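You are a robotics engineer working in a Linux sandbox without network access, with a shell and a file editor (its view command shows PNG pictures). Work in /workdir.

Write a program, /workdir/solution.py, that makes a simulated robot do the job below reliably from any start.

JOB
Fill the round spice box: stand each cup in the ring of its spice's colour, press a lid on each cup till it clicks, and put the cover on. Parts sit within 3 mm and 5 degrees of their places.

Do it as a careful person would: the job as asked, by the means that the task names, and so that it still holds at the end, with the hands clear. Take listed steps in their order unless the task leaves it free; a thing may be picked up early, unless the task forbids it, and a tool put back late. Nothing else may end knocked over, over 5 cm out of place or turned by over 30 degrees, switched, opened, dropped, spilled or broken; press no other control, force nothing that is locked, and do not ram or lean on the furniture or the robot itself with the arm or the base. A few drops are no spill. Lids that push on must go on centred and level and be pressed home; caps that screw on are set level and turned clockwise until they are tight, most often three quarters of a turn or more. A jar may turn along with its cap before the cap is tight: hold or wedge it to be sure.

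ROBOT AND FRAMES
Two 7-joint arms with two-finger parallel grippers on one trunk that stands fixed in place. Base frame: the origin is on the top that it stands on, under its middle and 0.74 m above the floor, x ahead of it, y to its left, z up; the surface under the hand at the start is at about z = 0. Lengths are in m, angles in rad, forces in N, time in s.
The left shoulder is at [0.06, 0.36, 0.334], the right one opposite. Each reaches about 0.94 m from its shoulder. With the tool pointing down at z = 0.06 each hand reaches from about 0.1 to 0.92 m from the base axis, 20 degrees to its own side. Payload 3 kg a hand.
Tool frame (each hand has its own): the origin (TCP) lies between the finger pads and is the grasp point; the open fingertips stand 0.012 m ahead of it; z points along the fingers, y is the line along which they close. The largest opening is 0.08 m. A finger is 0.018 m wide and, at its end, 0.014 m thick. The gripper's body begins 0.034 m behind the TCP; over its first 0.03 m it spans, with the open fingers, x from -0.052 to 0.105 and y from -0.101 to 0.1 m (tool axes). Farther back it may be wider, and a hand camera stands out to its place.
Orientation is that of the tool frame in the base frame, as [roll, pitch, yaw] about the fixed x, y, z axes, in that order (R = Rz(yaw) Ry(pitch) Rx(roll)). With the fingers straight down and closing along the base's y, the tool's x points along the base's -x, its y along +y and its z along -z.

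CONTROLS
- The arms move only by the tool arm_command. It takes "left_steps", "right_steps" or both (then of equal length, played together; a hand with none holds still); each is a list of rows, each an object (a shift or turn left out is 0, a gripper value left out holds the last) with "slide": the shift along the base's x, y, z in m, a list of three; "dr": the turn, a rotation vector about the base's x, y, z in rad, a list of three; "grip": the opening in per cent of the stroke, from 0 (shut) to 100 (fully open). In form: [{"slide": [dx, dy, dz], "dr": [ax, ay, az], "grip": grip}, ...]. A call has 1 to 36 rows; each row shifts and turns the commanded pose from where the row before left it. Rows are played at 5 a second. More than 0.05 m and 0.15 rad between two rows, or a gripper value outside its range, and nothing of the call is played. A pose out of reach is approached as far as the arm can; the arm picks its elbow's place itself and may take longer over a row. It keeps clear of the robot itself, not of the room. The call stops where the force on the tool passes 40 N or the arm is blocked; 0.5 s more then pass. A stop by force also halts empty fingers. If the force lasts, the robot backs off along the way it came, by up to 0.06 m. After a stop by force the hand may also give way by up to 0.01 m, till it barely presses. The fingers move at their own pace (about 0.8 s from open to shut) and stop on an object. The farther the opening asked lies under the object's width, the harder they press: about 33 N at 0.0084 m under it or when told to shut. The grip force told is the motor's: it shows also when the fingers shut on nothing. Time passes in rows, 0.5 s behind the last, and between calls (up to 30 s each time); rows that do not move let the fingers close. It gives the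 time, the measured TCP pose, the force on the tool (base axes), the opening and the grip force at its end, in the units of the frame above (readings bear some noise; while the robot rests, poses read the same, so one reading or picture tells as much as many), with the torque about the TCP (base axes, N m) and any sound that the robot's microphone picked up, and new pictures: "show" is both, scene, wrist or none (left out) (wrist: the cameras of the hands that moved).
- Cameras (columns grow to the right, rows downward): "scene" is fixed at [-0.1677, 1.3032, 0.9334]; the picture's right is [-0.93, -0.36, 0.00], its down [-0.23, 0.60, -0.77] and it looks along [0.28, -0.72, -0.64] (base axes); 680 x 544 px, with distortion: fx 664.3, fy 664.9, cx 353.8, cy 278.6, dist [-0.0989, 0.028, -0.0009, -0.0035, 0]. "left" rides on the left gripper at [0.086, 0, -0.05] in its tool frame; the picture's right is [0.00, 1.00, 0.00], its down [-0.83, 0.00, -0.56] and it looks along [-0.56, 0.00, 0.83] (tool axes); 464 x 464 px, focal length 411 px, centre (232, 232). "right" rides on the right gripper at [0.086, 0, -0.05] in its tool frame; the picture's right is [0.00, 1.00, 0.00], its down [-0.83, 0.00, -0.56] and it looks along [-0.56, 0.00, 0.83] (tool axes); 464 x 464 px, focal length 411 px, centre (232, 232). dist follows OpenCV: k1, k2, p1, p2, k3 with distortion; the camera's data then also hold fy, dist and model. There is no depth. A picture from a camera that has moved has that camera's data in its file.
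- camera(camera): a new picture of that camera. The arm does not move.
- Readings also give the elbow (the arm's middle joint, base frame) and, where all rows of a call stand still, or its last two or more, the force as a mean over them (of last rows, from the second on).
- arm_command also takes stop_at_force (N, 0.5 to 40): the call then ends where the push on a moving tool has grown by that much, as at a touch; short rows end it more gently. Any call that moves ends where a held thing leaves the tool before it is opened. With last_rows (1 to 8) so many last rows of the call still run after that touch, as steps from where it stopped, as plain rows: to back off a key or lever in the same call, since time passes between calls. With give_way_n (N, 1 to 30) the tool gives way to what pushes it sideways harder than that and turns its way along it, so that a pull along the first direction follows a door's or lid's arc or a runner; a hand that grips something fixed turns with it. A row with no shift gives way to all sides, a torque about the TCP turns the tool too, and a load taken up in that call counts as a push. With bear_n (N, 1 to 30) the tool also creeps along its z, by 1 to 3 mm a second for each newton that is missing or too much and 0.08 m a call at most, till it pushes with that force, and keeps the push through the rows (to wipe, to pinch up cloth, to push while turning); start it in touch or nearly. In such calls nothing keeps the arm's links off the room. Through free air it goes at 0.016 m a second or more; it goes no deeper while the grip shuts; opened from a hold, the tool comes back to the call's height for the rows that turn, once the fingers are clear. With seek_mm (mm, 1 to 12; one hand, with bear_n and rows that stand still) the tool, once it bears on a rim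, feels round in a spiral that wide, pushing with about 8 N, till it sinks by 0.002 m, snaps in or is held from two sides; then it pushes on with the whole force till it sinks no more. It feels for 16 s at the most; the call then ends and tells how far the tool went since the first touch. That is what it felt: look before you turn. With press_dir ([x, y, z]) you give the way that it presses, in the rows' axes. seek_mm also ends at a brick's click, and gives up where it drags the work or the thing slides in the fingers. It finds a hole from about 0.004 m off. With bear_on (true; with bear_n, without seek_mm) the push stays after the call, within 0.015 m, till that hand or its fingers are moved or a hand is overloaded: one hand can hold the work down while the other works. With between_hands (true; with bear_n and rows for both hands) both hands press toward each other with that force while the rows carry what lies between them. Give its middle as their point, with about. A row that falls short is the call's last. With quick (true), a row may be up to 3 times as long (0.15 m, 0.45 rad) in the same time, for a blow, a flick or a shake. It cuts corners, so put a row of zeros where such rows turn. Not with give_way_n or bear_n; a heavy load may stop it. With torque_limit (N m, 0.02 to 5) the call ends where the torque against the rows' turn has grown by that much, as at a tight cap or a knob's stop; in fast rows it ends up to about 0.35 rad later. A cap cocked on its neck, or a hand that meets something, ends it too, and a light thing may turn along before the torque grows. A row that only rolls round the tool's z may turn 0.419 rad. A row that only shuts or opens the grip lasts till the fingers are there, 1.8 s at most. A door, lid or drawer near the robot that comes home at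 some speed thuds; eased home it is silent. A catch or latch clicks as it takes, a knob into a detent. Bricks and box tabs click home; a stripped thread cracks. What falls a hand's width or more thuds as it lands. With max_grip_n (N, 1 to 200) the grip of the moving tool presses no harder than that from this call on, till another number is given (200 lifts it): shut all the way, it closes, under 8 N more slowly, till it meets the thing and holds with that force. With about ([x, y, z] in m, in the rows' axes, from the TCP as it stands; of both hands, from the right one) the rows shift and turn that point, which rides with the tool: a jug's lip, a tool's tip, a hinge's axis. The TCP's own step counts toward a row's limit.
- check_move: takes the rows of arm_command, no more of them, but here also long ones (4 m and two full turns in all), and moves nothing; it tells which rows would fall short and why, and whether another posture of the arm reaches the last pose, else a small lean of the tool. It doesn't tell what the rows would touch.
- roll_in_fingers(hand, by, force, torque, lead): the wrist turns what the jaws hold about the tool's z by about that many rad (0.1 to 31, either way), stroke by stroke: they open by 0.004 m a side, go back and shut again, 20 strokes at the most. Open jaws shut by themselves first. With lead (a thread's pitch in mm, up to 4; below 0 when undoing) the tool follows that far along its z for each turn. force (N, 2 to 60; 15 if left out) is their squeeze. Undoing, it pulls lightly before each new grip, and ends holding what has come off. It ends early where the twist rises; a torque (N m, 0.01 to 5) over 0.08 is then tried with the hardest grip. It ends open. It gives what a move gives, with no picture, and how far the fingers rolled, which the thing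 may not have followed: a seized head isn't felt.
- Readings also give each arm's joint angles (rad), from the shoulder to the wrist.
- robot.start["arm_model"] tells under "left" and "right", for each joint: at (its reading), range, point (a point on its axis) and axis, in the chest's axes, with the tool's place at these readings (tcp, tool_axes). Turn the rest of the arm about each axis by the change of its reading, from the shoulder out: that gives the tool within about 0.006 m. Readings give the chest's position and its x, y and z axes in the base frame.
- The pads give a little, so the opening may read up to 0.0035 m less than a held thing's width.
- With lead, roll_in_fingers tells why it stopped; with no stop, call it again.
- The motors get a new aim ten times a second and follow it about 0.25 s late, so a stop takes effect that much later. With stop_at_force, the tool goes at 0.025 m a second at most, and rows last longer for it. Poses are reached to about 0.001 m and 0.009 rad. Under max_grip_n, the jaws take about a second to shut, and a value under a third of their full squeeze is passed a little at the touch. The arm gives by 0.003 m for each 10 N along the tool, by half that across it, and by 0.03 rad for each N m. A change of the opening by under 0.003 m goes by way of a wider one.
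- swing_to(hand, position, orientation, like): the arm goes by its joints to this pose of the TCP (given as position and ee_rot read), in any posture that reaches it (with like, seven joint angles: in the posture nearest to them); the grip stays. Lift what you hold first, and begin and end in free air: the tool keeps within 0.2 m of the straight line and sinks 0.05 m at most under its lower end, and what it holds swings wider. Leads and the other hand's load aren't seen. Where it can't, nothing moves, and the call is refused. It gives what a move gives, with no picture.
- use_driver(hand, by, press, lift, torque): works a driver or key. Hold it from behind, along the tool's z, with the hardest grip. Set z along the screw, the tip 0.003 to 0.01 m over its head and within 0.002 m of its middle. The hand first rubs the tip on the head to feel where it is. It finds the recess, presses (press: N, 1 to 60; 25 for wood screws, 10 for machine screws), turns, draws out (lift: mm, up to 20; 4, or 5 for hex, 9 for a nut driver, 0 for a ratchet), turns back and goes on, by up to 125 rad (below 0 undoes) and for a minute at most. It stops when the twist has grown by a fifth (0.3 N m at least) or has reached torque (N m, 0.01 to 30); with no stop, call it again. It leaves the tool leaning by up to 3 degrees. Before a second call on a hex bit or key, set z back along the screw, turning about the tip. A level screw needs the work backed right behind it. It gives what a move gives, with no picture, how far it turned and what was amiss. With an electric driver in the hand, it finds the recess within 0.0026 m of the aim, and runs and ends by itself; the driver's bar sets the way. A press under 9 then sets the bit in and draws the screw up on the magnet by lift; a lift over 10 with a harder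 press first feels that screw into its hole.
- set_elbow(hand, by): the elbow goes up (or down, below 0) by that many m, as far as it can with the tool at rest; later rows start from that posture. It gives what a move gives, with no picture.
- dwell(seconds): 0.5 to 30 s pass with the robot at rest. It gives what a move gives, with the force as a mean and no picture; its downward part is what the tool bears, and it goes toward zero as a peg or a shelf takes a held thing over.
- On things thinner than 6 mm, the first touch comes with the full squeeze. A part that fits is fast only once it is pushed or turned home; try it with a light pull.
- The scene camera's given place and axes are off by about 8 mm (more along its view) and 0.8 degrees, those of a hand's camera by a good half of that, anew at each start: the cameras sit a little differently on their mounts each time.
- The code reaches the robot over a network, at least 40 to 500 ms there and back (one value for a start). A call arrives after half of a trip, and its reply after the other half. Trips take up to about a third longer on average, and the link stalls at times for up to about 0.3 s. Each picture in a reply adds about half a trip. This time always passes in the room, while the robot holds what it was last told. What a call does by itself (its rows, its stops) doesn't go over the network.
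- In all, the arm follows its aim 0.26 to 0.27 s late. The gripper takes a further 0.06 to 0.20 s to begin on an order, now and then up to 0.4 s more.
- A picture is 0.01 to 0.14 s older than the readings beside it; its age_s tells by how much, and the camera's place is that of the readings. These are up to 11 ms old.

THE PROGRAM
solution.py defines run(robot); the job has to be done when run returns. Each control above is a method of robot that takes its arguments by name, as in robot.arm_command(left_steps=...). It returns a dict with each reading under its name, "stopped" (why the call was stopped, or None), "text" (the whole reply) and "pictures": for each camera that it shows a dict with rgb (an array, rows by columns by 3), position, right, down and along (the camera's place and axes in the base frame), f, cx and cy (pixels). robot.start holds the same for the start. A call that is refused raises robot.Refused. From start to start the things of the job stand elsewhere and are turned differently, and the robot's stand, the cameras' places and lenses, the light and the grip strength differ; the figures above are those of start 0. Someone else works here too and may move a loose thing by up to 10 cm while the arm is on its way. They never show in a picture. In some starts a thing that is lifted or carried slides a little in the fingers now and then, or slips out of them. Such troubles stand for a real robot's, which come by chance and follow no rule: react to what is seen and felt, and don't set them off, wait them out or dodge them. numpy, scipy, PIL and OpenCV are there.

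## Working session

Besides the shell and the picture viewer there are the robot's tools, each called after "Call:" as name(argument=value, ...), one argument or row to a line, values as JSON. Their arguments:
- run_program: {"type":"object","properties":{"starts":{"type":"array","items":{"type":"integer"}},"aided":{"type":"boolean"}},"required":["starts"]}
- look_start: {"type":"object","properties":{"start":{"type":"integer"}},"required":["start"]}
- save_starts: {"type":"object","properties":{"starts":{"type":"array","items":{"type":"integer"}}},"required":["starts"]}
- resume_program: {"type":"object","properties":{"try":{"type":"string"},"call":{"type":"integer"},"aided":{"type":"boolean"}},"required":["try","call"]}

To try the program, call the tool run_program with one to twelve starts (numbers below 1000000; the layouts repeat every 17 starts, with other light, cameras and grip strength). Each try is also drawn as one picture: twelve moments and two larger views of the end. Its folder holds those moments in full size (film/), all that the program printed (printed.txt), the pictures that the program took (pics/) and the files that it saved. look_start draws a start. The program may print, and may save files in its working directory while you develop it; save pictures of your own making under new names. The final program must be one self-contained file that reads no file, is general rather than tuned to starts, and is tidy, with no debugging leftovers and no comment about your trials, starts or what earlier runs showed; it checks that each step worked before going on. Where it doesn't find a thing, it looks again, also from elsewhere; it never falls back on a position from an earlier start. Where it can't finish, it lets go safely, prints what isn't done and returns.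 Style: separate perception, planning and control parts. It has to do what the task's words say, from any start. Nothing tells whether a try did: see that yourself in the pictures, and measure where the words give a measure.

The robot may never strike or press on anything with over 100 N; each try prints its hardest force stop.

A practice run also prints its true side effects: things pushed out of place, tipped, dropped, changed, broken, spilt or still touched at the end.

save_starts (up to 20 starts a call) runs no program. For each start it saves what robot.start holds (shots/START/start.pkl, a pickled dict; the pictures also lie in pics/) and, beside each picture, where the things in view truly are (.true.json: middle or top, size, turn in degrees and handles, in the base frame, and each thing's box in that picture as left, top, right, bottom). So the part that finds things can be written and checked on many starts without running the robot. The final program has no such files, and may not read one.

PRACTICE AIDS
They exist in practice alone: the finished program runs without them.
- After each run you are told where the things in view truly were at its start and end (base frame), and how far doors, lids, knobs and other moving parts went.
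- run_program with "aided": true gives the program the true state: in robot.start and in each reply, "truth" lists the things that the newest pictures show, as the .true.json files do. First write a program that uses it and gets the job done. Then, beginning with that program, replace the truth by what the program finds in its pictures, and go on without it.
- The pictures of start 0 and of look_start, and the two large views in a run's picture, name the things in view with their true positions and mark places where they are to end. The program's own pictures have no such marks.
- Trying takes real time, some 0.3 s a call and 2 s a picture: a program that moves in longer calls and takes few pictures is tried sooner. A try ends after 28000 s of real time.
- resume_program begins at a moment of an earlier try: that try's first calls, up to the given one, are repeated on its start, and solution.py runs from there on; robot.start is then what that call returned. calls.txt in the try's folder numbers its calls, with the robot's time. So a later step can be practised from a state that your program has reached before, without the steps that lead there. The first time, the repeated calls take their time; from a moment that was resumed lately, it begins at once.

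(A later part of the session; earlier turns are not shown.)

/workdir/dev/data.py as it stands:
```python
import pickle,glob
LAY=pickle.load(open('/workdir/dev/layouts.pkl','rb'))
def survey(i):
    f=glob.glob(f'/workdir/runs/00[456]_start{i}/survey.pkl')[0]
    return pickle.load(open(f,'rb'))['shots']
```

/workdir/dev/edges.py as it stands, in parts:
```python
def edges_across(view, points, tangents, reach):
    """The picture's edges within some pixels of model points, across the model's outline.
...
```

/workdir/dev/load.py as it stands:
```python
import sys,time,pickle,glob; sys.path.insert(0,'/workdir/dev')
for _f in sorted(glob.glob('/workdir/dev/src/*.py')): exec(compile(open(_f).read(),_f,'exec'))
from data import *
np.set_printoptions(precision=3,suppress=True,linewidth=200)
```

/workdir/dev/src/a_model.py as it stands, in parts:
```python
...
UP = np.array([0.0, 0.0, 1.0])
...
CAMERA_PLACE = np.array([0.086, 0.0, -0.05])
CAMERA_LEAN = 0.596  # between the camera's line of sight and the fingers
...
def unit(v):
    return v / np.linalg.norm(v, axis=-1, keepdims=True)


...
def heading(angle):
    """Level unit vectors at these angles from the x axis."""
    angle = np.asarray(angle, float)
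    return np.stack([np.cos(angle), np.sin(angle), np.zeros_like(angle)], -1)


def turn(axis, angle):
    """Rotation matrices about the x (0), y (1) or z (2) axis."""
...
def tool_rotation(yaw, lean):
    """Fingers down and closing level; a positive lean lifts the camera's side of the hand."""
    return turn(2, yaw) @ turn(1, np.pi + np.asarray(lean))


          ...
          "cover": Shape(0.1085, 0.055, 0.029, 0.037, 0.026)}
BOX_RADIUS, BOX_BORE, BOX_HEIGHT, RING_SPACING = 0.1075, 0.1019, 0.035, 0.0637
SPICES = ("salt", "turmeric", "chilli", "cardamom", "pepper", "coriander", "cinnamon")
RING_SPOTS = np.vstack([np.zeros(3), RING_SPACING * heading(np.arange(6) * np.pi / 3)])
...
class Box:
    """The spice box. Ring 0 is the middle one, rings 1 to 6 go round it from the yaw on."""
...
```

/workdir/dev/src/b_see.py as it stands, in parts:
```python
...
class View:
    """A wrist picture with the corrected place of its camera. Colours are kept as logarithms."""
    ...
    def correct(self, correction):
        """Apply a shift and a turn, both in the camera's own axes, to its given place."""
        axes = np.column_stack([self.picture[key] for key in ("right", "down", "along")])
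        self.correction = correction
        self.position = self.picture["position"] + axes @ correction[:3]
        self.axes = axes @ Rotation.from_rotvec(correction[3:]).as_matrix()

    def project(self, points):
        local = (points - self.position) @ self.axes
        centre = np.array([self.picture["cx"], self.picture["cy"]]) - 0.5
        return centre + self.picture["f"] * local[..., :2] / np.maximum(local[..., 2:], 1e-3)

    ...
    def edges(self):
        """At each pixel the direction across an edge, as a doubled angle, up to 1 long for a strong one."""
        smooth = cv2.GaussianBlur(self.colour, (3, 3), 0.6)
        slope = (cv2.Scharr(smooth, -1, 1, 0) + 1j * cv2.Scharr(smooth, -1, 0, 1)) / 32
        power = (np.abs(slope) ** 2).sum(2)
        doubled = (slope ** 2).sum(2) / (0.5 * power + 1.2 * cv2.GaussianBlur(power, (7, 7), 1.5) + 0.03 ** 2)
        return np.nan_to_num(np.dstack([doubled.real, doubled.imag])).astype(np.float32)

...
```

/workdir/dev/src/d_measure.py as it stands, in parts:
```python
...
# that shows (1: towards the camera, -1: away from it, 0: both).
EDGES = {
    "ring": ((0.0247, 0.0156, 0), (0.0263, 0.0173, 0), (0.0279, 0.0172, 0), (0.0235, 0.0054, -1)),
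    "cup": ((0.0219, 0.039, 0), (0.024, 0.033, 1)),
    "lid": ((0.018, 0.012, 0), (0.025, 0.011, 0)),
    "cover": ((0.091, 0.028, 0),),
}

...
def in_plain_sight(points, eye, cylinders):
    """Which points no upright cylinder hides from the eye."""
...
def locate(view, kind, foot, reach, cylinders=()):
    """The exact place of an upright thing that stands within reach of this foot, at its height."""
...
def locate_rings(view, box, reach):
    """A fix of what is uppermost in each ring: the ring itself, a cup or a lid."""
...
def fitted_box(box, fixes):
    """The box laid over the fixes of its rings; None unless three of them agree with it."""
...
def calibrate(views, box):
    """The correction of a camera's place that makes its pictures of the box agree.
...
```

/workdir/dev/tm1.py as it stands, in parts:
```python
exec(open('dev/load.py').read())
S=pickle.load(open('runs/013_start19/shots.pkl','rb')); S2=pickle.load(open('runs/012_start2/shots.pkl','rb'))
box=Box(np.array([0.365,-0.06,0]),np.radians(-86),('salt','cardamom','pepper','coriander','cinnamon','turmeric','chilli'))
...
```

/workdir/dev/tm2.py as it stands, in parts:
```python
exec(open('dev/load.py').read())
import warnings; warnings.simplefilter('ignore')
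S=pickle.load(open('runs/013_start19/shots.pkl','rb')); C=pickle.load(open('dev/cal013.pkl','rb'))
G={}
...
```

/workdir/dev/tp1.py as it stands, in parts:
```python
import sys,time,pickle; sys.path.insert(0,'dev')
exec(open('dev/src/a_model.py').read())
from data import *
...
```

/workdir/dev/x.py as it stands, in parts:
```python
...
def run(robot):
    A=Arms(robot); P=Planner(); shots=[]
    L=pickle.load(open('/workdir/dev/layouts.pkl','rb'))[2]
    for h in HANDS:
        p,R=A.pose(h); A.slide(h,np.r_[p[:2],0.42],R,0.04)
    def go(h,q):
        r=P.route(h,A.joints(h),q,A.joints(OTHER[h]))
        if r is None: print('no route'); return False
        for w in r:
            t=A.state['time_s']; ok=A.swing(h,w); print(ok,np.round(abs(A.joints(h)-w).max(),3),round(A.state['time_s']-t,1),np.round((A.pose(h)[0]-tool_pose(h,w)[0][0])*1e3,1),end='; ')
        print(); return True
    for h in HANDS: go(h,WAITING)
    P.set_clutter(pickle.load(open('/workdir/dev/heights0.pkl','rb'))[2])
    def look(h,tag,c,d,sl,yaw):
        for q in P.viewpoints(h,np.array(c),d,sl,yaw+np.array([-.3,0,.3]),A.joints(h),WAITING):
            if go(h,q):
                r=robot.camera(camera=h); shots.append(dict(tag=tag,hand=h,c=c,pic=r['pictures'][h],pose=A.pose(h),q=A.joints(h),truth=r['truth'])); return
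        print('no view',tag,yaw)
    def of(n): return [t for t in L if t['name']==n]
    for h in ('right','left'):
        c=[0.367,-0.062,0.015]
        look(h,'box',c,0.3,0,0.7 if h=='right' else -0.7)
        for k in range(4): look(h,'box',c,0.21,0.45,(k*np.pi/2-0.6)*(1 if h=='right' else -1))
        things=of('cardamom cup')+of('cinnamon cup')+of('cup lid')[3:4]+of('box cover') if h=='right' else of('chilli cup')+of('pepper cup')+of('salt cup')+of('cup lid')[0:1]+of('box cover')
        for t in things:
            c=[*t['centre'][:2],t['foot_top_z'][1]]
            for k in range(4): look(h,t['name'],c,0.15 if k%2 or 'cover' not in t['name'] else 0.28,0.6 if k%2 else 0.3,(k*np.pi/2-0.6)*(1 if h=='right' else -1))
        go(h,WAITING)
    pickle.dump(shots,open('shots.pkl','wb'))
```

View /workdir/dev/a.png

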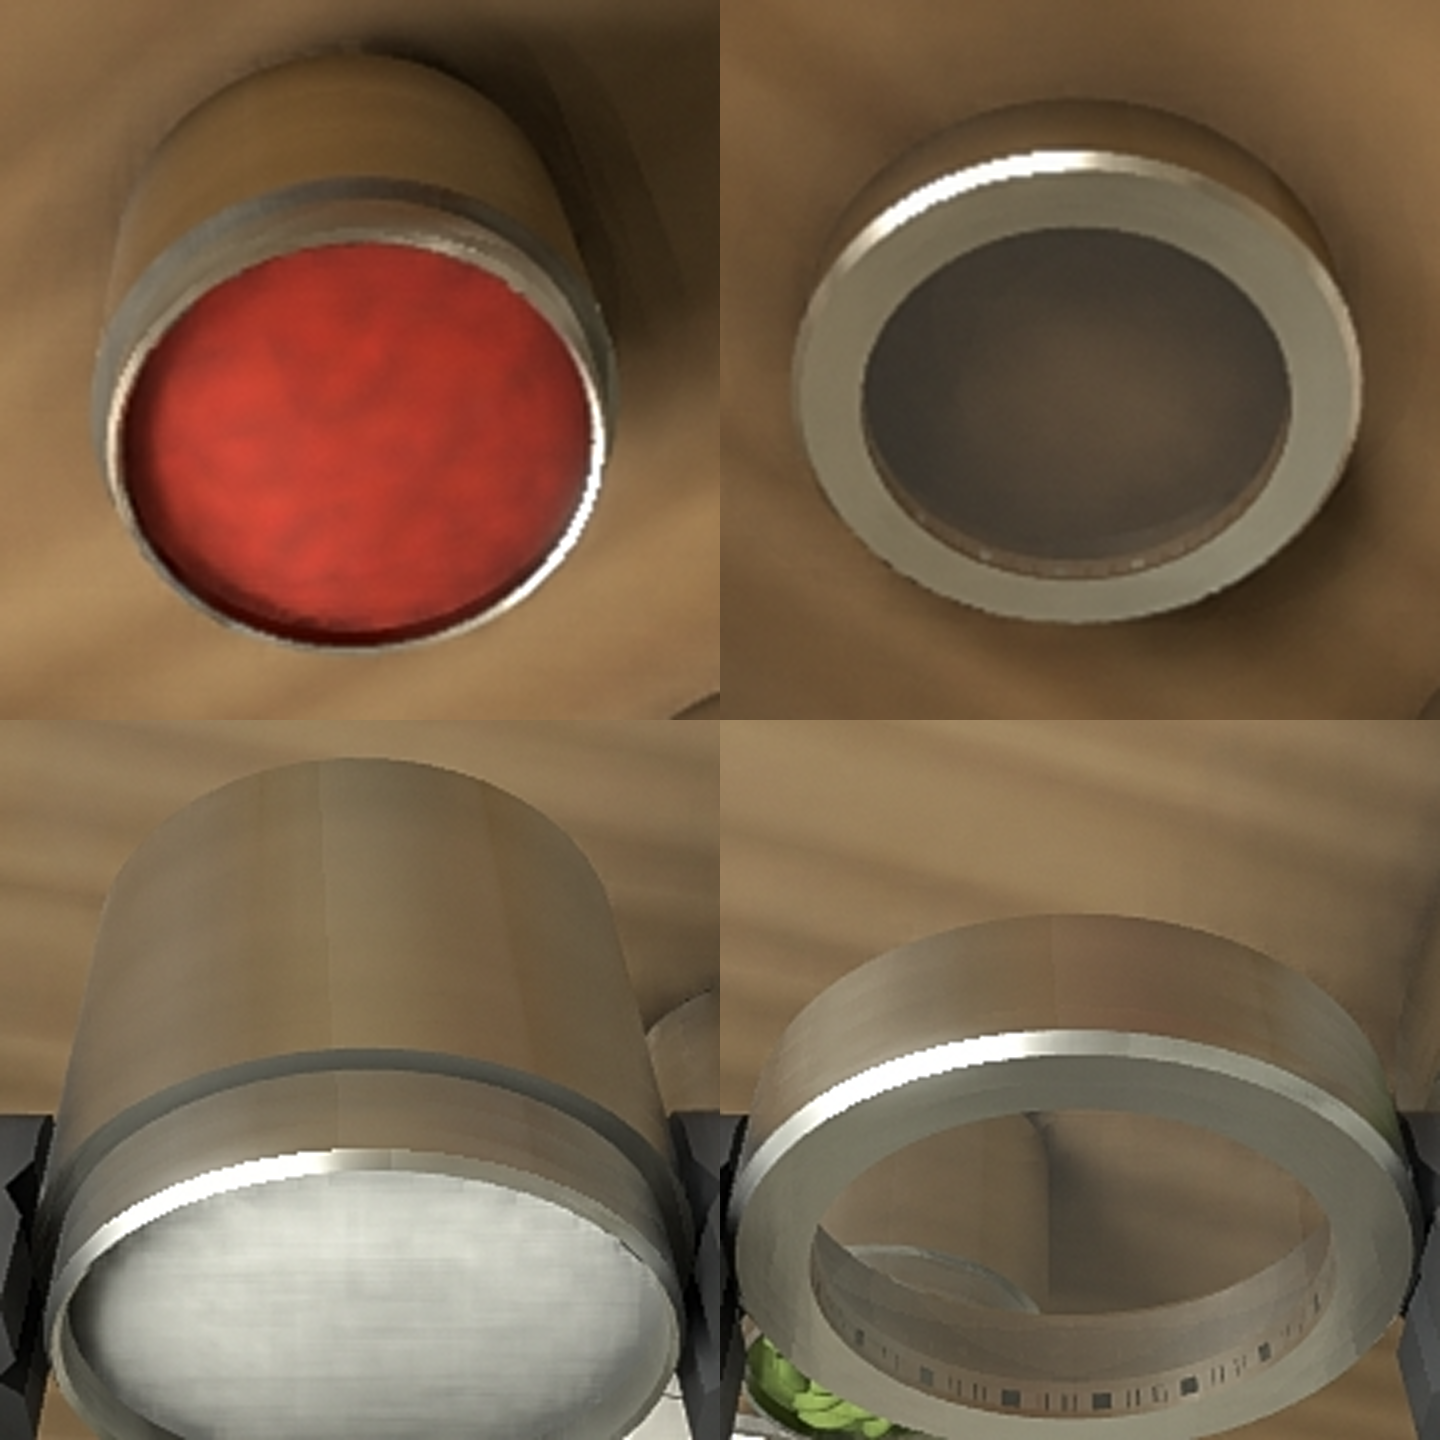

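```bash
cd /workdir && cat > dev/tm3.py <<'EOF'
exec(open('dev/load.py').read()); exec(open('dev/edges.py').read())
import warnings; warnings.simplefilter('ignore')
S=pickle.load(open('runs/013_start19/shots.pkl','rb')); S2=pickle.load(open('runs/012_start2/shots.pkl','rb')); C=pickle.load(open('dev/cal013.pkl','rb'))
E={'ring':[[0.0247,0.0156,0],[0.0263,0.0173,0],[0.0279,0.0172,0],[0.0235,0.0054,-1]],
   'cup':[[0.0208,0.040,0],[0.0218,0.0388,0],[0.022,0.033,1],[0.024,0.033,1],[0.024,0.001,1]],
   'lid':[[0.0185,0.012,0],[0.0241,0.012,0],[0.025,0.011,1],[0.025,0.0,1]],
   'cover':[[0.094,0.029,0],[0.1075,0.025,0],[0.0146,0.053,-1],[0.0131,0.030,1]],
   'box':[[0.1019,0.0352,0],[0.107,0.028,1]]}
names=['right','left','old']; P={}
for n in names: P['cal',n]=C[n].copy()
for k in E:
    for j,e in enumerate(E[k]): P['e',k,j]=np.array(e[:2])
P['sp',]=np.array([0.0637]); P['box',]=np.array([0.367,-0.062,np.radians(-86)])
obs=[]
for s in S+[dict(s,hand='old') for s in S2 if s['tag']=='box']:
    v=View(s['hand'],s['pic'],0.08,C[s['hand']])
    if s['tag']=='box':
        for i in range(7): obs.append((v,'ring',i))
        obs.append((v,'box',0))
    else:
        key=('xy',s['tag'],tuple(s['c'][:2])); P[key]=np.array(s['c'][:2]); obs.append((v,s['tag'].split()[-1],key))
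for tag,k,key in (('precup','cup',('xy','salt cup',(0.377,-0.319))),('prelid','lid',('xy','cup lid',(0.355,-0.229))),('precover','cover',('xy','box cover',(0.41,0.195))),('coverside','cover',('xy','box cover',(0.41,0.195)))):
    obs.append((View('old',[s for s in S2 if s['tag']==tag][0]['pic'],0.08,C['old']),k,key))
keys=list(P); off=np.cumsum([0]+[len(P[k]) for k in keys]); x=np.concatenate([P[k] for k in keys]); x0=x.copy()
def get(x,k): i=keys.index(k); return x[off[i]:off[i+1]]
def foot(x,k,key):
    if k in('ring','box'):
        b=get(x,('box',)); return np.r_[b[:2],0]+turn(2,b[2])@RING_SPOTS[key]*get(x,('sp',))[0]/RING_SPACING
    return np.r_[get(x,key),0]
sig=np.full(len(x),0.02)
for k in keys:
    if k[0]=='e': get(sig,k)[:]=0.001
get(sig,('e','cup',0))[1]=1e-5; get(sig,('e','lid',0))[1]=1e-5; get(sig,('e','lid',1))[1]=1e-5
for it,tol in enumerate((2.5,2.0,1.5,1.2,1.0,0.8,0.8,0.7)):
    M=[]
    for v,k,key in obs:
        v.correct(get(x,('cal',v.hand))); f=foot(x,k,key)
        for j,e in enumerate(E[k]):
            r,z=get(x,('e',k,j)); n=48 if r<0.05 else 160; H=heading(np.arange(n)*2*np.pi/n)
            m=e[2]*(H*unit(v.position-f-z*UP-r*H)).sum(1)>=(0.1 if e[2] else 0)
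            if k=='ring': m&=in_plain_sight(f+r*H+z*UP,v.position,[(*foot(x,'box',0)[:2],BOX_RADIUS,BOX_HEIGHT,BOX_BORE)])
            H=H[m]
            if not len(H): continue
            px,nr,ex,w,seen=edges_across(v,f+r*H+z*UP,np.cross(UP,H),3)
            sc=w*np.exp(-ex**2/2/tol**2); b=sc.argmax(1); a=np.arange(len(b)); g=sc[a,b]>0.15
            if g.sum(): M.append((v,k,key,j,H[g],nr[g],(px+ex[a,b][:,None]*nr)[g],np.sqrt(sc[a,b][g])*(0.5 if k=='ring' else 1)))
    def res(x,parts=False):
        out=[]; last=None
        for v,k,key,j,H,nr,tp,w in M:
            if v is not last: v.correct(get(x,('cal',v.hand))); last=v
            r,z=get(x,('e',k,j)); out.append(((v.project(foot(x,k,key)+r*H+z*UP)-tp)*nr).sum(1)*w)
        return out if parts else np.concatenate(out+[(x-x0)/sig])
    for _ in range(2):
        r0=res(x); J=np.array([(res(x+1e-6*np.eye(len(x))[i])-r0)/1e-6 for i in range(len(x))]).T
        W=1/np.sqrt(1+(r0/0.5)**2); W[-len(x):]=1; x=x-np.linalg.lstsq(J*W[:,None],r0*W,rcond=None)[0]
    print(it,len(r0),r0[:-len(x)].std())
R=res(x,True)
for k in keys:
    extra=''
    if k[0]=='e':
        rr=np.concatenate([r for r,m in zip(R,M) if m[1]==k[1] and m[3]==k[2]]); extra=(len(rr),rr.std().round(2))
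    print(k,get(x,k)*1e3,extra)
pickle.dump({k:get(x,k) for k in keys},open('dev/bundle.pkl','wb'))
EOF
time python3 dev/tm3.py
```

```text
0 29083 0.5041086259645746
1 29104 0.43176429521399795
2 29058 0.37000719441292307
3 28870 0.32550850964031774
4 28601 0.2932956648484644
5 28130 0.2585698524858363
6 28136 0.25726721519773826
7 27623 0.23607822177562385
('cal', 'right') [-2.301 -1.362  5.558  7.943  0.033 -4.528] 
('cal', 'left') [ -7.185   6.073   4.94    2.197 -10.732   2.298] 
('cal', 'old') [-2.72   1.145 -1.579  3.704  3.532  0.877] 
('e', 'ring', 0) [24.599 15.279] (5792, np.float64(0.18))
('e', 'ring', 1) [26.194 17.145] (5400, np.float64(0.18))
('e', 'ring', 2) [27.825 16.936] (5930, np.float64(0.18))
('e', 'ring', 3) [23.375  5.046] (2808, np.float64(0.18))
('e', 'cup', 0) [20.719 39.999] (792, np.float64(0.39))
('e', 'cup', 1) [21.607 38.551] (699, np.float64(0.44))
('e', 'cup', 2) [21.883 33.39 ] (203, np.float64(0.31))
('e', 'cup', 3) [23.963 33.61 ] (196, np.float64(0.31))
('e', 'cup', 4) [23.847  1.782] (175, np.float64(0.33))
('e', 'lid', 0) [18.954 12.   ] (240, np.float64(0.22))
('e', 'lid', 1) [24.245 12.001] (221, np.float64(0.29))
('e', 'lid', 2) [25.332 11.057] (79, np.float64(0.25))
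('e', 'lid', 3) [25.188  0.392] (78, np.float64(0.17))
('e', 'cover', 0) [93.77  29.653] (1212, np.float64(0.27))
('e', 'cover', 1) [107.093  25.585] (1054, np.float64(0.31))
('e', 'cover', 2) [14.478 53.882] (227, np.float64(0.31))
('e', 'cover', 3) [12.827 29.594] (168, np.float64(0.29))
('e', 'box', 0) [101.665  34.837] (2273, np.float64(0.37))Traceback (most recent call last):
  File "/workdir/dev/tm3.py", line 61, in <module>
    rr=np.concatenate([r for r,m in zip(R,M) if m[1]==k[1] and m[3]==k[2]]); extra=(len(rr),rr.std().round(2))
ValueError: need at least one array to concatenate

real	1m8.015s
user	1m9.827s
sys	0m0.696s
```

```bash
cd /workdir && sed -i "s/'box':\[\[0.1019,0.0352,0\],\[0.107,0.028,1\]\]/'box':[[0.1019,0.0352,0]]/" dev/tm3.py && python3 dev/tm3.py | tail -n 16
```

```text
('e', 'lid', 3) [25.188  0.392] (78, np.float64(0.17))
('e', 'cover', 0) [93.77  29.653] (1212, np.float64(0.27))
('e', 'cover', 1) [107.093  25.585] (1054, np.float64(0.31))
('e', 'cover', 2) [14.478 53.882] (227, np.float64(0.31))
('e', 'cover', 3) [12.827 29.594] (168, np.float64(0.29))
('e', 'box', 0) [101.665  34.837] (2273, np.float64(0.37))
('sp',) [63.463] 
('box',) [  366.942   -62.287 -1505.298] 
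('xy', 'cardamom cup', (0.46, -0.224)) [ 459.614 -224.822] 
('xy', 'cinnamon cup', (0.474, -0.432)) [ 473.679 -431.987] 
('xy', 'cup lid', (0.198, -0.022)) [197.599 -22.321] 
('xy', 'box cover', (0.41, 0.195)) [409.866 194.831] 
('xy', 'chilli cup', (0.253, -0.227)) [ 253.247 -227.198] 
('xy', 'pepper cup', (0.163, -0.163)) [ 163.498 -163.207] 
('xy', 'salt cup', (0.377, -0.319)) [ 377.152 -319.646] 
('xy', 'cup lid', (0.355, -0.229)) [ 355.611 -228.969] 
```

```bash
cd /workdir && python3 - <<'EOF'
import re
p='dev/src/d_measure.py'; s=open(p).read()
a=s.index('EDGES = {'); b=s.index('}',a)+1
s=s[:a]+'''EDGES = {
    "ring": ((0.0246, 0.0153, 0), (0.0262, 0.0171, 0), (0.0278, 0.017, 0), (0.0234, 0.005, -1)),
    "cup": ((0.0208, 0.04, 0), (0.0217, 0.0386, 0), (0.022, 0.0334, 1), (0.024, 0.0336, 1), (0.0239, 0.0018, 1)),
    "lid": ((0.019, 0.012, 0), (0.0243, 0.012, 0), (0.0253, 0.011, 1), (0.0252, 0.0004, 1)),
    "cover": ((0.0938, 0.0297, 0), (0.1071, 0.0256, 0), (0.0145, 0.0539, -1), (0.0129, 0.0297, 1)),
}'''+s[b:]
open(p,'w').write(s)
p='dev/src/a_model.py'; s=open(p).read(); s=s.replace('0.1075, 0.1019, 0.035, 0.0637','0.1075, 0.1017, 0.035, 0.0635'); open(p,'w').write(s)
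EOF
cat > dev/tm1.py <<'EOF'
exec(open('dev/load.py').read())
import warnings; warnings.simplefilter('ignore')
S=pickle.load(open('runs/013_start19/shots.pkl','rb')); S2=pickle.load(open('runs/012_start2/shots.pkl','rb')); B=pickle.load(open('dev/bundle.pkl','rb'))
box=Box(np.array([0.365,-0.06,0]),np.radians(-86),('salt','cardamom','pepper','coriander','cinnamon','turmeric','chilli'))
def hover_err(c,c0):
    # error of a point measured at known height from the hover pose, tool axes
    R=tool_rotation(0,0); ax=R@np.array([[0,1,0],[-np.cos(CAMERA_LEAN),0,-np.sin(CAMERA_LEAN)],[-np.sin(CAMERA_LEAN),0,np.cos(CAMERA_LEAN)]]).T
    out=[]
    for h in (0.01,0.08):
        P=np.array([0,0,-h]); pos=R@CAMERA_PLACE
        def cam(c): return pos+ax@c[:3],ax@Rotation.from_rotvec(c[3:]).as_matrix()
        p0,a0=cam(c0); p1,a1=cam(c); d=a1@(a0.T@(P-p0)); out+=list((p1+d*(P[2]-p1[2])/d[2]-P)[:2]*1e3)
    return np.array(out).round(2)
for name,sh in (('right',[s for s in S if s['hand']=='right']),('left',[s for s in S if s['hand']=='left']),('old',S2)):
    c0=B['cal',name]; print(name,c0*1e3)
    for sel in (slice(0,9),slice(1,5),slice(0,5,2),slice(0,3)):
        V=[View('x',s['pic'],0.08,np.zeros(6)) for s in sh if s['tag']=='box'][sel]
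        t=time.time(); c,b,m=calibrate(V,box); print('  ',len(V),(c-c0)*1e3,hover_err(c,c0),b.centre*1e3,round(np.degrees(b.yaw),2),round(m,2),round(time.time()-t,1))
for s in S:
    if s['tag']!='box':
        v=View('x',s['pic'],0.08,B['cal',s['hand']]); c=np.r_[B['xy',s['tag'],tuple(s['c'][:2])],0]
        f=locate(v,s['tag'].split()[-1],c+[.003,-.002,0],0.006); print(s['tag'],s['hand'],(f.foot-c)*1e3,round(f.score,2),round(f.shown,2))
EOF
python3 dev/tm1.py
```

```text
right [-2.301 -1.362  5.558  7.943  0.033 -4.528]
   5 [-0.548  0.219 -0.087  0.863  2.338 -2.702] [ 0.27 -0.22  0.1  -0.19] [366.796 -62.398   0.   ] -86.06 0.22 4.5
   4 [ 0.281  0.081 -0.088  0.293 -1.584  3.984] [ 0.16 -0.02  0.06  0.04] [366.788 -62.399   0.   ] -86.5 0.25 3.4
   3 [-0.649  0.278  0.032  1.114  3.069 -2.698] [ 0.24 -0.26  0.12 -0.19] [366.72  -62.321   0.   ] -86.05 0.15 2.8
   3 [-0.645  0.038 -0.132  0.489  2.723 -0.397] [ 0.07 -0.37 -0.05 -0.23] [366.736 -62.433   0.   ] -86.16 0.12 2.7
left [ -7.185   6.073   4.94    2.197 -10.732   2.298]
   5 [-0.548  1.558 -0.267  6.901  3.041 -5.359] [ 1.4  -0.03  0.53 -0.1 ] [367.237 -62.383   0.   ] -85.94 0.29 4.8
   4 [-0.487 -0.5   -0.139 -2.647  2.684 -4.687] [-0.33 -0.08 -0.17 -0.12] [367.22 -62.36   0.  ] -85.97 0.18 3.7
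   3 [-0.749  1.839 -0.331  8.057  3.789 -7.163] [ 1.66 -0.09  0.63 -0.2 ] [367.265 -62.35    0.   ] -85.83 0.27 2.8
   3 [-0.888  1.835 -0.153  7.736  4.481 -6.016] [ 1.63 -0.21  0.7  -0.23] [367.375 -62.423   0.   ] -85.88 0.26 3.0
old [-2.72   1.145 -1.579  3.704  3.532  0.877]
   8 [ 0.369  0.387 -0.169  1.269 -0.496 -4.763] [0.47 0.5  0.2  0.28] [366.814 -61.932   0.   ] -86.0 0.33 6.5
   4 [ 0.628  0.091 -0.111 -0.13  -1.545 -0.461] [0.23 0.5  0.13 0.39] [366.765 -61.9     0.   ] -86.31 0.15 3.8
   3 [-0.167 -0.07  -0.036 -0.731  1.897 -4.089] [0.03 0.17 0.04 0.12] [366.794 -61.938   0.   ] -86.03 0.12 2.9
   3 [ 2.865  0.06  -0.068 -0.422 -1.957  2.218] [0.22 2.59 0.16 2.56] [365.495 -60.28    0.   ] -86.39 0.17 2.7
cardamom cup right [-0.051  0.005  0.   ] 0.65 1.0
cardamom cup right [0.327 0.138 0.   ] 0.58 1.0
cardamom cup right [-0.063 -0.075  0.   ] 0.69 1.0
cinnamon cup right [-0.237 -0.202  0.   ] 0.6 1.0
cinnamon cup right [0.113 0.187 0.   ] 0.65 1.0
cinnamon cup right [ 0.146 -0.038  0.   ] 0.56 1.0
cinnamon cup right [-0.25  -0.243  0.   ] 0.71 1.0
cup lid right [ 0.046 -0.106  0.   ] 0.78 1.0
cup lid right [-0.101  0.042  0.   ] 0.79 1.0
box cover right [-0.042  0.081  0.   ] 0.88 1.0
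box cover right [-0.203 -0.022  0.   ] 0.76 0.58
box cover right [-0.031  0.074  0.   ] 0.86 1.0
box cover right [-0.188  0.157  0.   ] 0.76 0.59
chilli cup left [0.056 0.141 0.   ] 0.54 1.0
chilli cup left [-0.275  0.036  0.   ] 0.66 1.0
chilli cup left [ 0.226 -0.093  0.   ] 0.66 1.0
pepper cup left [ 0.405 -0.031  0.   ] 0.53 1.0
pepper cup left [-0.011 -0.318  0.   ] 0.66 1.0
pepper cup left [-0.032  0.079  0.   ] 0.63 1.0
salt cup left [0.59  0.053 0.   ] 0.51 1.0
salt cup left [ 0.084 -0.056  0.   ] 0.63 1.0
salt cup left [-0.041 -0.088  0.   ] 0.58 1.0
cup lid left [-0.053 -0.092  0.   ] 0.76 1.0
cup lid left [-0.048  0.007  0.   ] 0.74 1.0
box cover left [-0.035 -0.083  0.   ] 0.86 1.0
box cover left [ 0.054 -0.004  0.   ] 0.84 0.59
box cover left [ 0.13  -0.086  0.   ] 0.87 1.0
box cover left [0.383 0.149 0.   ] 0.83 0.57
```

```bash
cd /workdir && cat > dev/tm4.py <<'EOF'
exec(open('dev/load.py').read())
import warnings; warnings.simplefilter('ignore')
S=pickle.load(open('runs/013_start19/shots.pkl','rb')); S2=pickle.load(open('runs/012_start2/shots.pkl','rb')); B=pickle.load(open('dev/bundle.pkl','rb'))
box=Box(np.r_[B['box',][:2],0],B['box',][2],('salt','cardamom','pepper','coriander','cinnamon','turmeric','chilli'))
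for s in S+[dict(s,hand='old') for s in S2]:
    if s['tag']=='box':
        v=View('x',s['pic'],0.08,B['cal',s['hand']]); F=locate_rings(v,box,0.003); b=fitted_box(box,F)
        p,R=s['pose'][:2]; 
        if np.ndim(R)==1: R=Rotation.from_euler('xyz',R).as_matrix()
        ax=np.column_stack([s['pic'][k] for k in ('right','down','along')])
        print(s['hand'],(b.centre-box.centre)[:2]*1e3,round((b.yaw-box.yaw)*1e3,1),np.round(np.mean([f.score for f in F]),2),'cam in tool',R.T@(s['pic']['position']-p)*1e3,(R.T@ax)[:,2].round(4).tolist(),s['pic'].get('age_s'),s['pic']['f'],s.get('q'))
EOF
python3 dev/tm4.py; head -30 runs/013_start19/printed.txt
```

```text
right [ 0.018 -0.218] 0.2 0.62 cam in tool [ 86.513  -0.524 -51.069] [-0.5607, 0.0006, 0.8281] 0.03 411.1 [ 0.393  0.279  0.384  1.976 -0.054  1.501  0.115]
right [-0.091 -0.125] 0.6 0.7 cam in tool [ 86.233  -0.045 -51.143] [-0.5624, -0.0016, 0.8268] 0.036 411.1 [ 1.018  0.019 -0.241  2.608  0.241  0.599  0.871]
right [-0.235 -0.078] 0.6 0.69 cam in tool [ 86.43    0.449 -51.249] [-0.5611, -0.0017, 0.8277] 0.013 411.1 [ 0.962  0.024 -0.19   2.587 -0.106  0.66  -0.412]
right [-0.04  -0.315] -0.4 0.72 cam in tool [ 86.087   0.06  -50.839] [-0.5634, 0.003, 0.8263] 0.034 411.1 [ 0.892  0.016 -0.147  2.656 -0.311  0.414 -1.813]
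right [-0.189 -0.032] -0.3 0.71 cam in tool [ 86.236  -0.007 -51.435] [-0.5631, 0.001, 0.8264] 0.024 411.1 [ 0.216  0.023  0.539  2.688 -0.091  0.291 -2.971]
left [ 0.419 -0.96 ] -0.5 0.62 cam in tool [ 85.44    0.531 -49.675] [-0.5643, -0.0019, 0.8256] 0.033 411.1 [ 0.883  0.545  0.091  1.541 -0.061  1.656 -0.009]
left [ 0.295 -0.207] -0.9 0.7 cam in tool [ 85.966  -0.108 -49.61 ] [-0.5613, -0.0014, 0.8276] 0.039 411.1 [0.696 0.244 0.239 2.3   0.14  0.658 1.119]
left [ 0.247 -0.016] -0.5 0.7 cam in tool [ 85.722  -0.01  -49.534] [-0.5635, 0.0005, 0.8262] 0.015 411.1 [0.883 0.244 0.056 2.265 0.038 0.77  0.234]
left [ 0.171 -0.044] -0.8 0.72 cam in tool [ 86.188  -0.031 -49.488] [-0.5638, 0.0025, 0.8259] 0.026 411.1 [ 1.082  0.239 -0.138  2.3   -0.175  0.656 -1.15 ]
left [ 0.389 -0.117] -0.4 0.71 cam in tool [ 86.053   0.339 -48.879] [-0.5623, 0.0018, 0.8269] 0.043 411.1 [ 0.998  0.229 -0.063  2.377 -0.058  0.396 -2.826]
old [0. 0.] 0.0 0.67 cam in tool [ 86.679  -0.165 -50.982] [-0.5628, 0.0005, 0.8267] 0.115 411.1 None
old [-0.27   0.292] -0.4 0.56 cam in tool [ 86.562  -0.204 -51.06 ] [-0.5623, 0.0014, 0.827] 0.115 411.1 None
old [-0.031  0.113] -0.4 0.7 cam in tool [ 86.673  -0.029 -51.235] [-0.5622, 0.0014, 0.8269] 0.124 411.1 None
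old [0.092 0.356] -2.0 0.68 cam in tool [ 86.391   0.015 -51.232] [-0.5624, -0.0002, 0.8269] 0.112 411.1 None
old [-0.157  0.705] -1.9 0.69 cam in tool [ 86.093   0.026 -51.191] [-0.5627, -0.0001, 0.8267] 0.109 411.1 None
old [-0.073  1.177] -0.5 0.62 cam in tool [ 86.781  -0.115 -51.557] [-0.563, 0.0003, 0.8264] 0.129 411.1 None
old [-0.122 -0.014] 1.2 0.71 cam in tool [ 86.148  -0.499 -51.398] [-0.5622, 0.0029, 0.827] 0.107 411.1 None
old [-0.11   0.218] 0.4 0.68 cam in tool [ 86.066   0.1   -51.225] [-0.5607, 0.0, 0.828] 0.135 411.1 None
True 0.015 3.6 [ 0.7 -0.8  0.5]; True 0.006 2.4 [ 0.1 -1.  -0.3]; 
True 0.002 3.3 [-0.4  0.2 -0.4]; 
True 0.026 3.3 [ 0.1  0.6 -0.1]; True 0.034 2.6 [ 0.   0.3 -0. ]; 
True 0.155 2.9 [-0.2 -0.2 -0. ]; 
True 0.276 3.3 [ 0.3  0.3 -0.4]; 
True 0.348 3.5 [ 0.1 -0.  -0.3]; 
True 0.327 3.1 [-0.1 -0.1 -0.4]; 
no view cardamom cup -0.6
True 0.057 4.5 [0.2 0.3 0.3]; True 0.045 2.4 [-0.3 -0.2  0.2]; True 0.01 1.5 [ 0.2  0.7 -0. ]; 
True 0.041 2.2 [-0.5 -0.1 -0. ]; True 0.016 1.6 [ 0.1  0.3 -0.3]; True 0.084 1.5 [ 0.2 -0.8 -0.5]; 
True 0.021 4.0 [ 0.3 -0.4  0.2]; True 0.011 2.0 [0.4 0.  0.1]; 
True 0.021 3.4 [ 0.1  0.6 -0.3]; True 0.014 1.8 [-0.1 -0.2  0. ]; True 0.011 3.9 [-0.2  0.1 -0.1]; 
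True 0.041 2.8 [-0.5 -0.  -0.3]; 
True 0.064 3.1 [0.  0.3 0.2]; 
True 0.058 5.7 [ 0.2 -0.3  0.2]; 
no view cup lid -0.6
True 0.04 2.5 [ 0.1 -0.  -0.1]; True 0.159 2.7 [-0.6 -0.2 -0. ]; 
no view cup lid 2.541592653589793
True 0.06 5.7 [-0.1  0.1  0.2]; 
True 0.011 6.6 [-0.  -0.4 -0.4]; 
True 0.036 2.6 [ 0.  -0.2  0.1]; 
True 0.06 3.4 [ 0.4 -0.5  0.3]; 
True 0.009 3.9 [-0.3  0.  -0.1]; 
True 0.057 3.3 [ 0.2 -0.5  0.5]; True 0.048 3.3 [-0.6 -0.7 -0.2]; True 0.003 2.9 [ 1.1 -0.1  0.1]; 
True 0.103 3.9 [-0.2  0.5 -0.1]; True 0.033 2.9 [-0.4 -0.5 -0.4]; 
True 0.007 3.2 [0.7 0.2 0.1]; 
True 0.032 2.7 [-0.2  0.7 -0.1]; 
True 0.067 3.5 [ 0.1  0.  -0.1]; 
True 0.027 3.8 [0.5 0.9 0.2]; 
True 0.025 6.9 [ 0.1  0.2 -0.9]; 
```

```bash
cd /workdir && for r in 007_start3 008_start3 009_start3 010_start13 011_start10; do echo "=== $r"; wc -l runs/$r/printed.txt; done; sed -n 1,200p runs/011_start10/solution.py | tail -n 40; cut -c1-220 runs/011_start10/printed.txt | head -50
```

```text
=== 007_start3
0 runs/007_start3/printed.txt
=== 008_start3
39 runs/008_start3/printed.txt
=== 009_start3
30 runs/009_start3/printed.txt
=== 010_start13
39 runs/010_start13/printed.txt
=== 011_start10
13 runs/011_start10/printed.txt
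def ray(p,uv):
    import cv2
    K=np.array([[p['f'],0,p['cx']],[0,p.get('fy',p['f']),p['cy']],[0,0,1]])
    n=cv2.undistortPoints(np.array([[uv]],float),K,np.array(p.get('dist',np.zeros(5))))[0,0]
    d=n[0]*p['right']+n[1]*p['down']+p['along']; return d/np.linalg.norm(d)
def ik(h,p,R,q,it=60):
    q=np.array(np.atleast_2d(q),float)
    for _ in range(it):
        F=frames(h,q); T=F[:,-1]
        e=np.c_[p-T[:,:3,3],0.25*Rot.from_matrix(R@T[:,:3,:3].transpose(0,2,1)).as_rotvec()]
        ax=F[:,1:8,:3,2]*SG[h][:,None]
        J=np.concatenate([np.cross(ax,T[:,None,:3,3]-F[:,1:8,:3,3]),0.25*ax],2).transpose(0,2,1)
        d=(J.transpose(0,2,1)@np.linalg.solve(J@J.transpose(0,2,1)+1e-4*np.eye(6),e[...,None]))[...,0]
        d*=np.minimum(1,0.4/(np.abs(d).max(1,keepdims=True)+1e-9))
        q=np.clip(q+d,LIM[:,0]+0.02,LIM[:,1]-0.02)
    return q,np.linalg.norm(e,axis=1)
import re
def aim(cam,target,roll=0):
    a=np.array(target,float)-cam; a/=np.linalg.norm(a)
    r=np.cross([0,0,1],a); r/=np.linalg.norm(r); d=np.cross(a,r)
    C=np.c_[r,d,a]@Rot.from_euler('z',roll).as_matrix(); M=np.array([[0,1,0],[-.8275,0,-.5614],[-.5614,0,.8275]]).T
    R=Rot.from_matrix(C@M.T).as_matrix(); return np.array(cam)-R@[0.086,0,-0.05],R
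def run(robot):
    b=B(robot); shots=[]
    for h in ('left','right'):
        p,_=b.pose(h); b.go(h,[p[0],p[1],0.42])
    b.go('left',[0.4,0.5,0.42],down(0.3))
    b.go('right',[0.36,-0.1,0.25],down(1.5))
    b.go('right',[0.30,-0.1,0.25],down(np.pi-.001))
    for y in (-0.12,-0.1,-0.08,-0.06,-0.04,-0.02,0,0.02,0.04,0.06,0.08,0.1,0.12):
        p0,_=b.pose('right')
        t=robot.check_move(right_steps=[{'slide':(np.array([0.15,y,0.2])-p0).tolist()},{'slide':[-0.15,0,0]}])['text']
        m=re.search(r'short: row ([\d, ]+) \(row \d+: (.*?); short by ([\d.]+)',t); print(y,m and m.groups())
    b.go('right',[0.36,-0.1,0.3],down(1.57),grip=65)
    p,R=aim(np.array([0.36,0.2,0.33]),[0.36,-0.1,0.33])
    b.last=robot.swing_to(hand='left',position=p.tolist(),orientation=Rot.from_matrix(R).as_euler('xyz').tolist())
    for yaw in (1.57,0,-1.57):
        b.go('right',[0.36,-0.1,0.3],down(yaw))
        shots.append(dict(pic=robot.camera(camera='left')['pictures']['left'],pose=b.pose('right'),op=b.last['right_opening'],q=b.last['right_joint angles']))
    pickle.dump(shots,open('shots.pkl','wb'))
-0.12 ('2', 'joint 2, 4 at its end (1 is at the shoulder)', '0.108')
-0.1 ('2', "the arm would meet the robot's body", '0.006')
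-0.08 ('2', "the arm would meet the robot's body", '0.008')
-0.06 ('2', "the arm would meet the robot's body", '0.01')
-0.04 ('2', "the arm would meet the robot's body", '0.011')
-0.02 ('2', "the arm would meet the robot's body", '0.04')
0 ('2', "the arm would meet the robot's body", '0.042')
0.02 ('2', "the arm would meet the robot's body", '0.048')
0.04 ('2', "the arm would meet the robot's body", '0.012')
0.06 ('2', "the arm would meet the robot's body", '0.009')
0.08 ('2', "the arm would meet the robot's body", '0.04')
0.1 ('2', "the arm would meet the robot's body", '0.07')
0.12 ('2', "the arm would meet the robot's body", '0.078')
```

```bash
cd /workdir && tail -n 45 runs/012_start2/solution.py; cut -c1-250 runs/012_start2/printed.txt | tail -n 50
```

```text
    b=B(robot); shots=[]; h='right'
    def rep(tag):
        r=b.last; print(tag,r[h+'_position'],r[h+'_wrist_force'],r[h+'_opening'],r[h+'_finger_force'],r['stopped'],{k:v for k,v in r.items() if 'sound' in k or 'heard' in k})
    def snap(tag):
        r=robot.camera(camera=h); shots.append(dict(tag=tag,pic=r['pictures'][h],pose=b.pose(h),truth=r['truth']))
    def fine(p,R=None):
        b.go(h,p,R); b.go(h,p,R)
    def look(target,dist,yaw,pitch,tag):
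        R=down(yaw,pitch); cam=np.array(target)-dist*(R@np.array([-0.5614,0,0.8275]))
        b.go(h,cam-R@np.array([0.086,0,-0.05]),R); snap(tag)
    b.go('left',[0.45,0.04,0.36]); b.go('left',[0.45,0.45,0.36])
    box=[0.367,-0.062,0.0]
    for yaw,pitch,d in ((0.7,0.59,0.27),(0.7,0.59,0.42),(0.7,0.3,0.22),(2.2,0.3,0.25),(3.5,0.2,0.25),(2.2,0.3,0.35),(0.7,0,0.2),(-0.8,0.3,0.25)):
        look(box,d,yaw,pitch,'box')
    b.go(h,[0.377,-0.319,0.10],down(0.2,0.0)); snap('precup')
    fine([0.377,-0.319,0.036]); rep('at cup')
    b.cmd(h,[{'grip':0}]); rep('grip'); snap('cup held')
    b.go(h,[0.377,-0.319,0.11]); rep('lift'); snap('cup lifted')
    fine([0.367,-0.062,0.075],down(0.07)); snap('preplace')
    b.go(h,[0.367,-0.062,0.03],step=0.004,stop_at_force=6); rep('down'); print(b.last['text'][:300])
    b.go(h,b.pose(h)[0]-[0,0,0.006],step=0.001,stop_at_force=15); rep('push')
    b.cmd(h,[{'grip':68}]); rep('open')
    b.go(h,[0.367,-0.062,0.11]); snap('placed'); print([t for t in shots[-1]['truth'] if 'salt' in t['name']])
    b.go(h,[0.355,-0.229,0.075],down(0.3),grip=100); snap('prelid')
    fine([0.355,-0.229,0.0135]); rep('at lid')
    b.cmd(h,[{'grip':0}]); rep('grip')
    b.go(h,[0.355,-0.229,0.09]); snap('lid lifted')
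    fine([0.367,-0.062,0.07],down(0.07)); snap('prelidplace')
    b.go(h,[0.367,-0.062,0.056],step=0.004,stop_at_force=3); rep('down')
    for i in range(16):
        b.cmd(h,[{'slide':[0,0,-0.001]}]); rep('press')
        if 'click' in b.last['text'] or b.last['right_wrist_force'][2]>34: print(b.last['text'][:200], b.last.keys()); break
    b.cmd(h,[{'slide':[0,0,0.003]}]); rep('ease'); snap('pressed')
    b.cmd(h,[{'grip':70}]); b.go(h,[0.367,-0.062,0.11]); snap('lidded'); print([t for t in shots[-1]['truth'] if abs(t['centre'][1]+.062)<.01])
    b.go(h,[0.41,0.195,0.13],down(1.0),grip=70); snap('precover')
    look([0.41,0.195,0.03],0.2,1.0,-0.3,'coverside'); b.go(h,[0.41,0.195,0.13],down(1.0))
    fine([0.41,0.195,0.049]); b.cmd(h,[{'grip':0}]); rep('grip')
    b.go(h,[0.41,0.195,0.12]); rep('lift'); snap('cover lifted')
    fine([0.367,-0.062,0.105]); snap('precoverplace')
    b.go(h,[0.367,-0.062,0.05],step=0.004,stop_at_force=5); rep('down')
    for i in range(8):
        b.cmd(h,[{'slide':[0,0,-0.001]}]); rep('press')
        if 'click' in b.last['text'] or b.last['right_wrist_force'][2]>25: print(b.last['text'][:200]); break
    b.cmd(h,[{'grip':70}]); b.go(h,[0.367,-0.062,0.15]); look(box,0.27,0.7,0.59,'done'); look(box,0.25,0.7,-0.2,'done'); print([t for t in shots[-1]['truth'] if abs(t['centre'][1]+.062)<.01])
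    pickle.dump(shots,open('shots.pkl','wb'))
left_wrist_force: [0.1, 0.6, 1.0]
left_wrist_torque: [-0.03, -0.02, -0.02]
left_opening: 0.0802
left_finger_force: 0.2
left_joint angles: [0.194, -0.511, -0.377, 2.475, -0.197, 1.157, -0.058]
left_elbow: [-0.0182, 0
push [0.3679, -0.0618, 0.0432] [-0.6, 0.7, -0.4] 0.0468 30.6 None {}
open [0.3679, -0.0617, 0.0432] [0.2, 0.5, 0.6] 0.054 0.0 None {}
[{'name': 'salt cup', 'centre': [0.368, -0.062, 0.024], 'size': [0.048, 0.048, 0.04], 'yaw': 105.0, 'tilt': 0, 'foot_top_z': [0.004, 0.044]}]
at lid [0.3552, -0.2291, 0.0134] [0.1, -0.1, 0.7] 0.0803 0.1 None {}
grip [0.3557, -0.2289, 0.0131] [-0.2, -0.5, 0.0] 0.0493 31.0 None {}
down [0.3667, -0.0617, 0.0567] [0.3, -0.8, 0.3] 0.0493 30.9 None {}
press [0.367, -0.0619, 0.0562] [0.7, -0.3, 0.2] 0.0493 30.8 None {}
press [0.3672, -0.0616, 0.0551] [0.7, 0.1, 1.2] 0.0493 30.9 None {}
press [0.3671, -0.0619, 0.0535] [0.5, 0.1, 0.1] 0.0493 30.9 None {}
press [0.3672, -0.0615, 0.0524] [-0.3, -0.1, -1.0] 0.0493 31.1 None {}
press [0.3672, -0.0617, 0.0514] [-0.4, 0.7, -0.7] 0.0493 31.0 None {}
press [0.3672, -0.0617, 0.0503] [-0.8, -0.2, 2.1] 0.0493 30.2 None {'heard': 'snap'}
press [0.3673, -0.0616, 0.0502] [-1.2, -1.7, 3.1] 0.0493 31.1 None {}
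press [0.3673, -0.0615, 0.0502] [-1.0, -0.8, 2.1] 0.0493 31.6 None {}
press [0.3672, -0.0615, 0.0502] [0.4, -1.4, 5.7] 0.0493 30.7 None {}
press [0.3673, -0.0614, 0.0502] [-1.3, -2.0, 11.8] 0.0493 30.5 None {}
press [0.3673, -0.0613, 0.0502] [-0.6, -2.0, 11.4] 0.0493 30.6 None {}
press [0.3675, -0.0612, 0.05] [-1.0, -3.8, 13.9] 0.0493 30.7 None {}
press [0.3676, -0.0612, 0.0495] [-0.8, -3.7, 15.5] 0.0493 30.5 None {}
press [0.3678, -0.061, 0.0487] [-2.6, -1.6, 18.7] 0.049 30.2 None {}
press [0.3679, -0.0609, 0.0487] [-3.1, -2.9, 20.3] 0.049 30.5 None {}
press [0.368, -0.0609, 0.0486] [-3.6, -3.1, 23.1] 0.049 30.9 None {}
ease [0.3679, -0.0609, 0.0487] [1.1, -0.8, 12.6] 0.049 30.1 None {}
[{'name': 'round spice box', 'centre': [0.367, -0.062, 0.018], 'size': [0.215, 0.215, 0.035], 'yaw': -86.0, 'tilt': 0, 'foot_top_z': [0.0, 0.035]}, {'name': 'salt cup', 'centre': [0.367, -0.061, 0.024], 'size': [0.048, 0.048, 0.04], 'yaw': 105.0, 'ti
grip [0.4102, 0.1957, 0.0494] [-0.3, 0.7, -0.2] 0.0291 30.9 None {}
lift [0.4108, 0.1948, 0.12] [-0.2, -0.3, -2.9] 0.0291 30.6 None {}
STOP stopped in row 10 (right hand): the force on the tool changed by as much as was asked; the commanded pose now lies on the row's line, as far along as the tool got
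down [0.3676, -0.0615, 0.0754] [-0.2, 0.7, -3.1] 0.0291 30.8 stopped in row 10 (right hand): the force on the tool changed by as much as was asked; the commanded pose now lies on the row's line, as far along as the tool got {}
press [0.3677, -0.0616, 0.0752] [-0.7, -1.0, 3.3] 0.0292 31.3 None {}
press [0.3676, -0.0616, 0.0752] [0.4, -1.5, 9.3] 0.0291 30.8 None {}
press [0.3675, -0.0616, 0.0751] [0.7, -2.6, 10.6] 0.0292 30.9 None {}
press [0.3675, -0.0616, 0.0751] [-3.7, -4.7, 14.6] 0.0291 30.8 None {}
press [0.3676, -0.0615, 0.0751] [-4.0, -7.3, 17.2] 0.0291 30.9 None {}
press [0.3676, -0.0615, 0.075] [-3.5, -7.3, 20.6] 0.0292 31.1 None {}
press [0.3676, -0.0614, 0.075] [-5.4, -8.6, 23.8] 0.0292 30.9 None {}
press [0.3676, -0.0614, 0.075] [-5.7, -6.7, 27.3] 0.0292 31.1 None {}
time_s: 94.7
left_position: [0.4498, 0.45, 0.3597]
left_ee_rot: [3.142, 0.0, -3.142]
left_wrist_force: [-0.2, 0.4, 0.0]
left_wrist_torque: [0.0, 0.03, 0.03]
left_opening: 0.0802
left_finger_force: 0.0
[{'name': 'round spice box', 'centre': [0.367, -0.062, 0.018], 'size': [0.215, 0.215, 0.035], 'yaw': -86.0, 'tilt': 0, 'foot_top_z': [0.0, 0.035]}, {'name': 'salt cup', 'centre': [0.367, -0.061, 0.024], 'size': [0.048, 0.048, 0.04], 'yaw': 105.0, 'ti
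```

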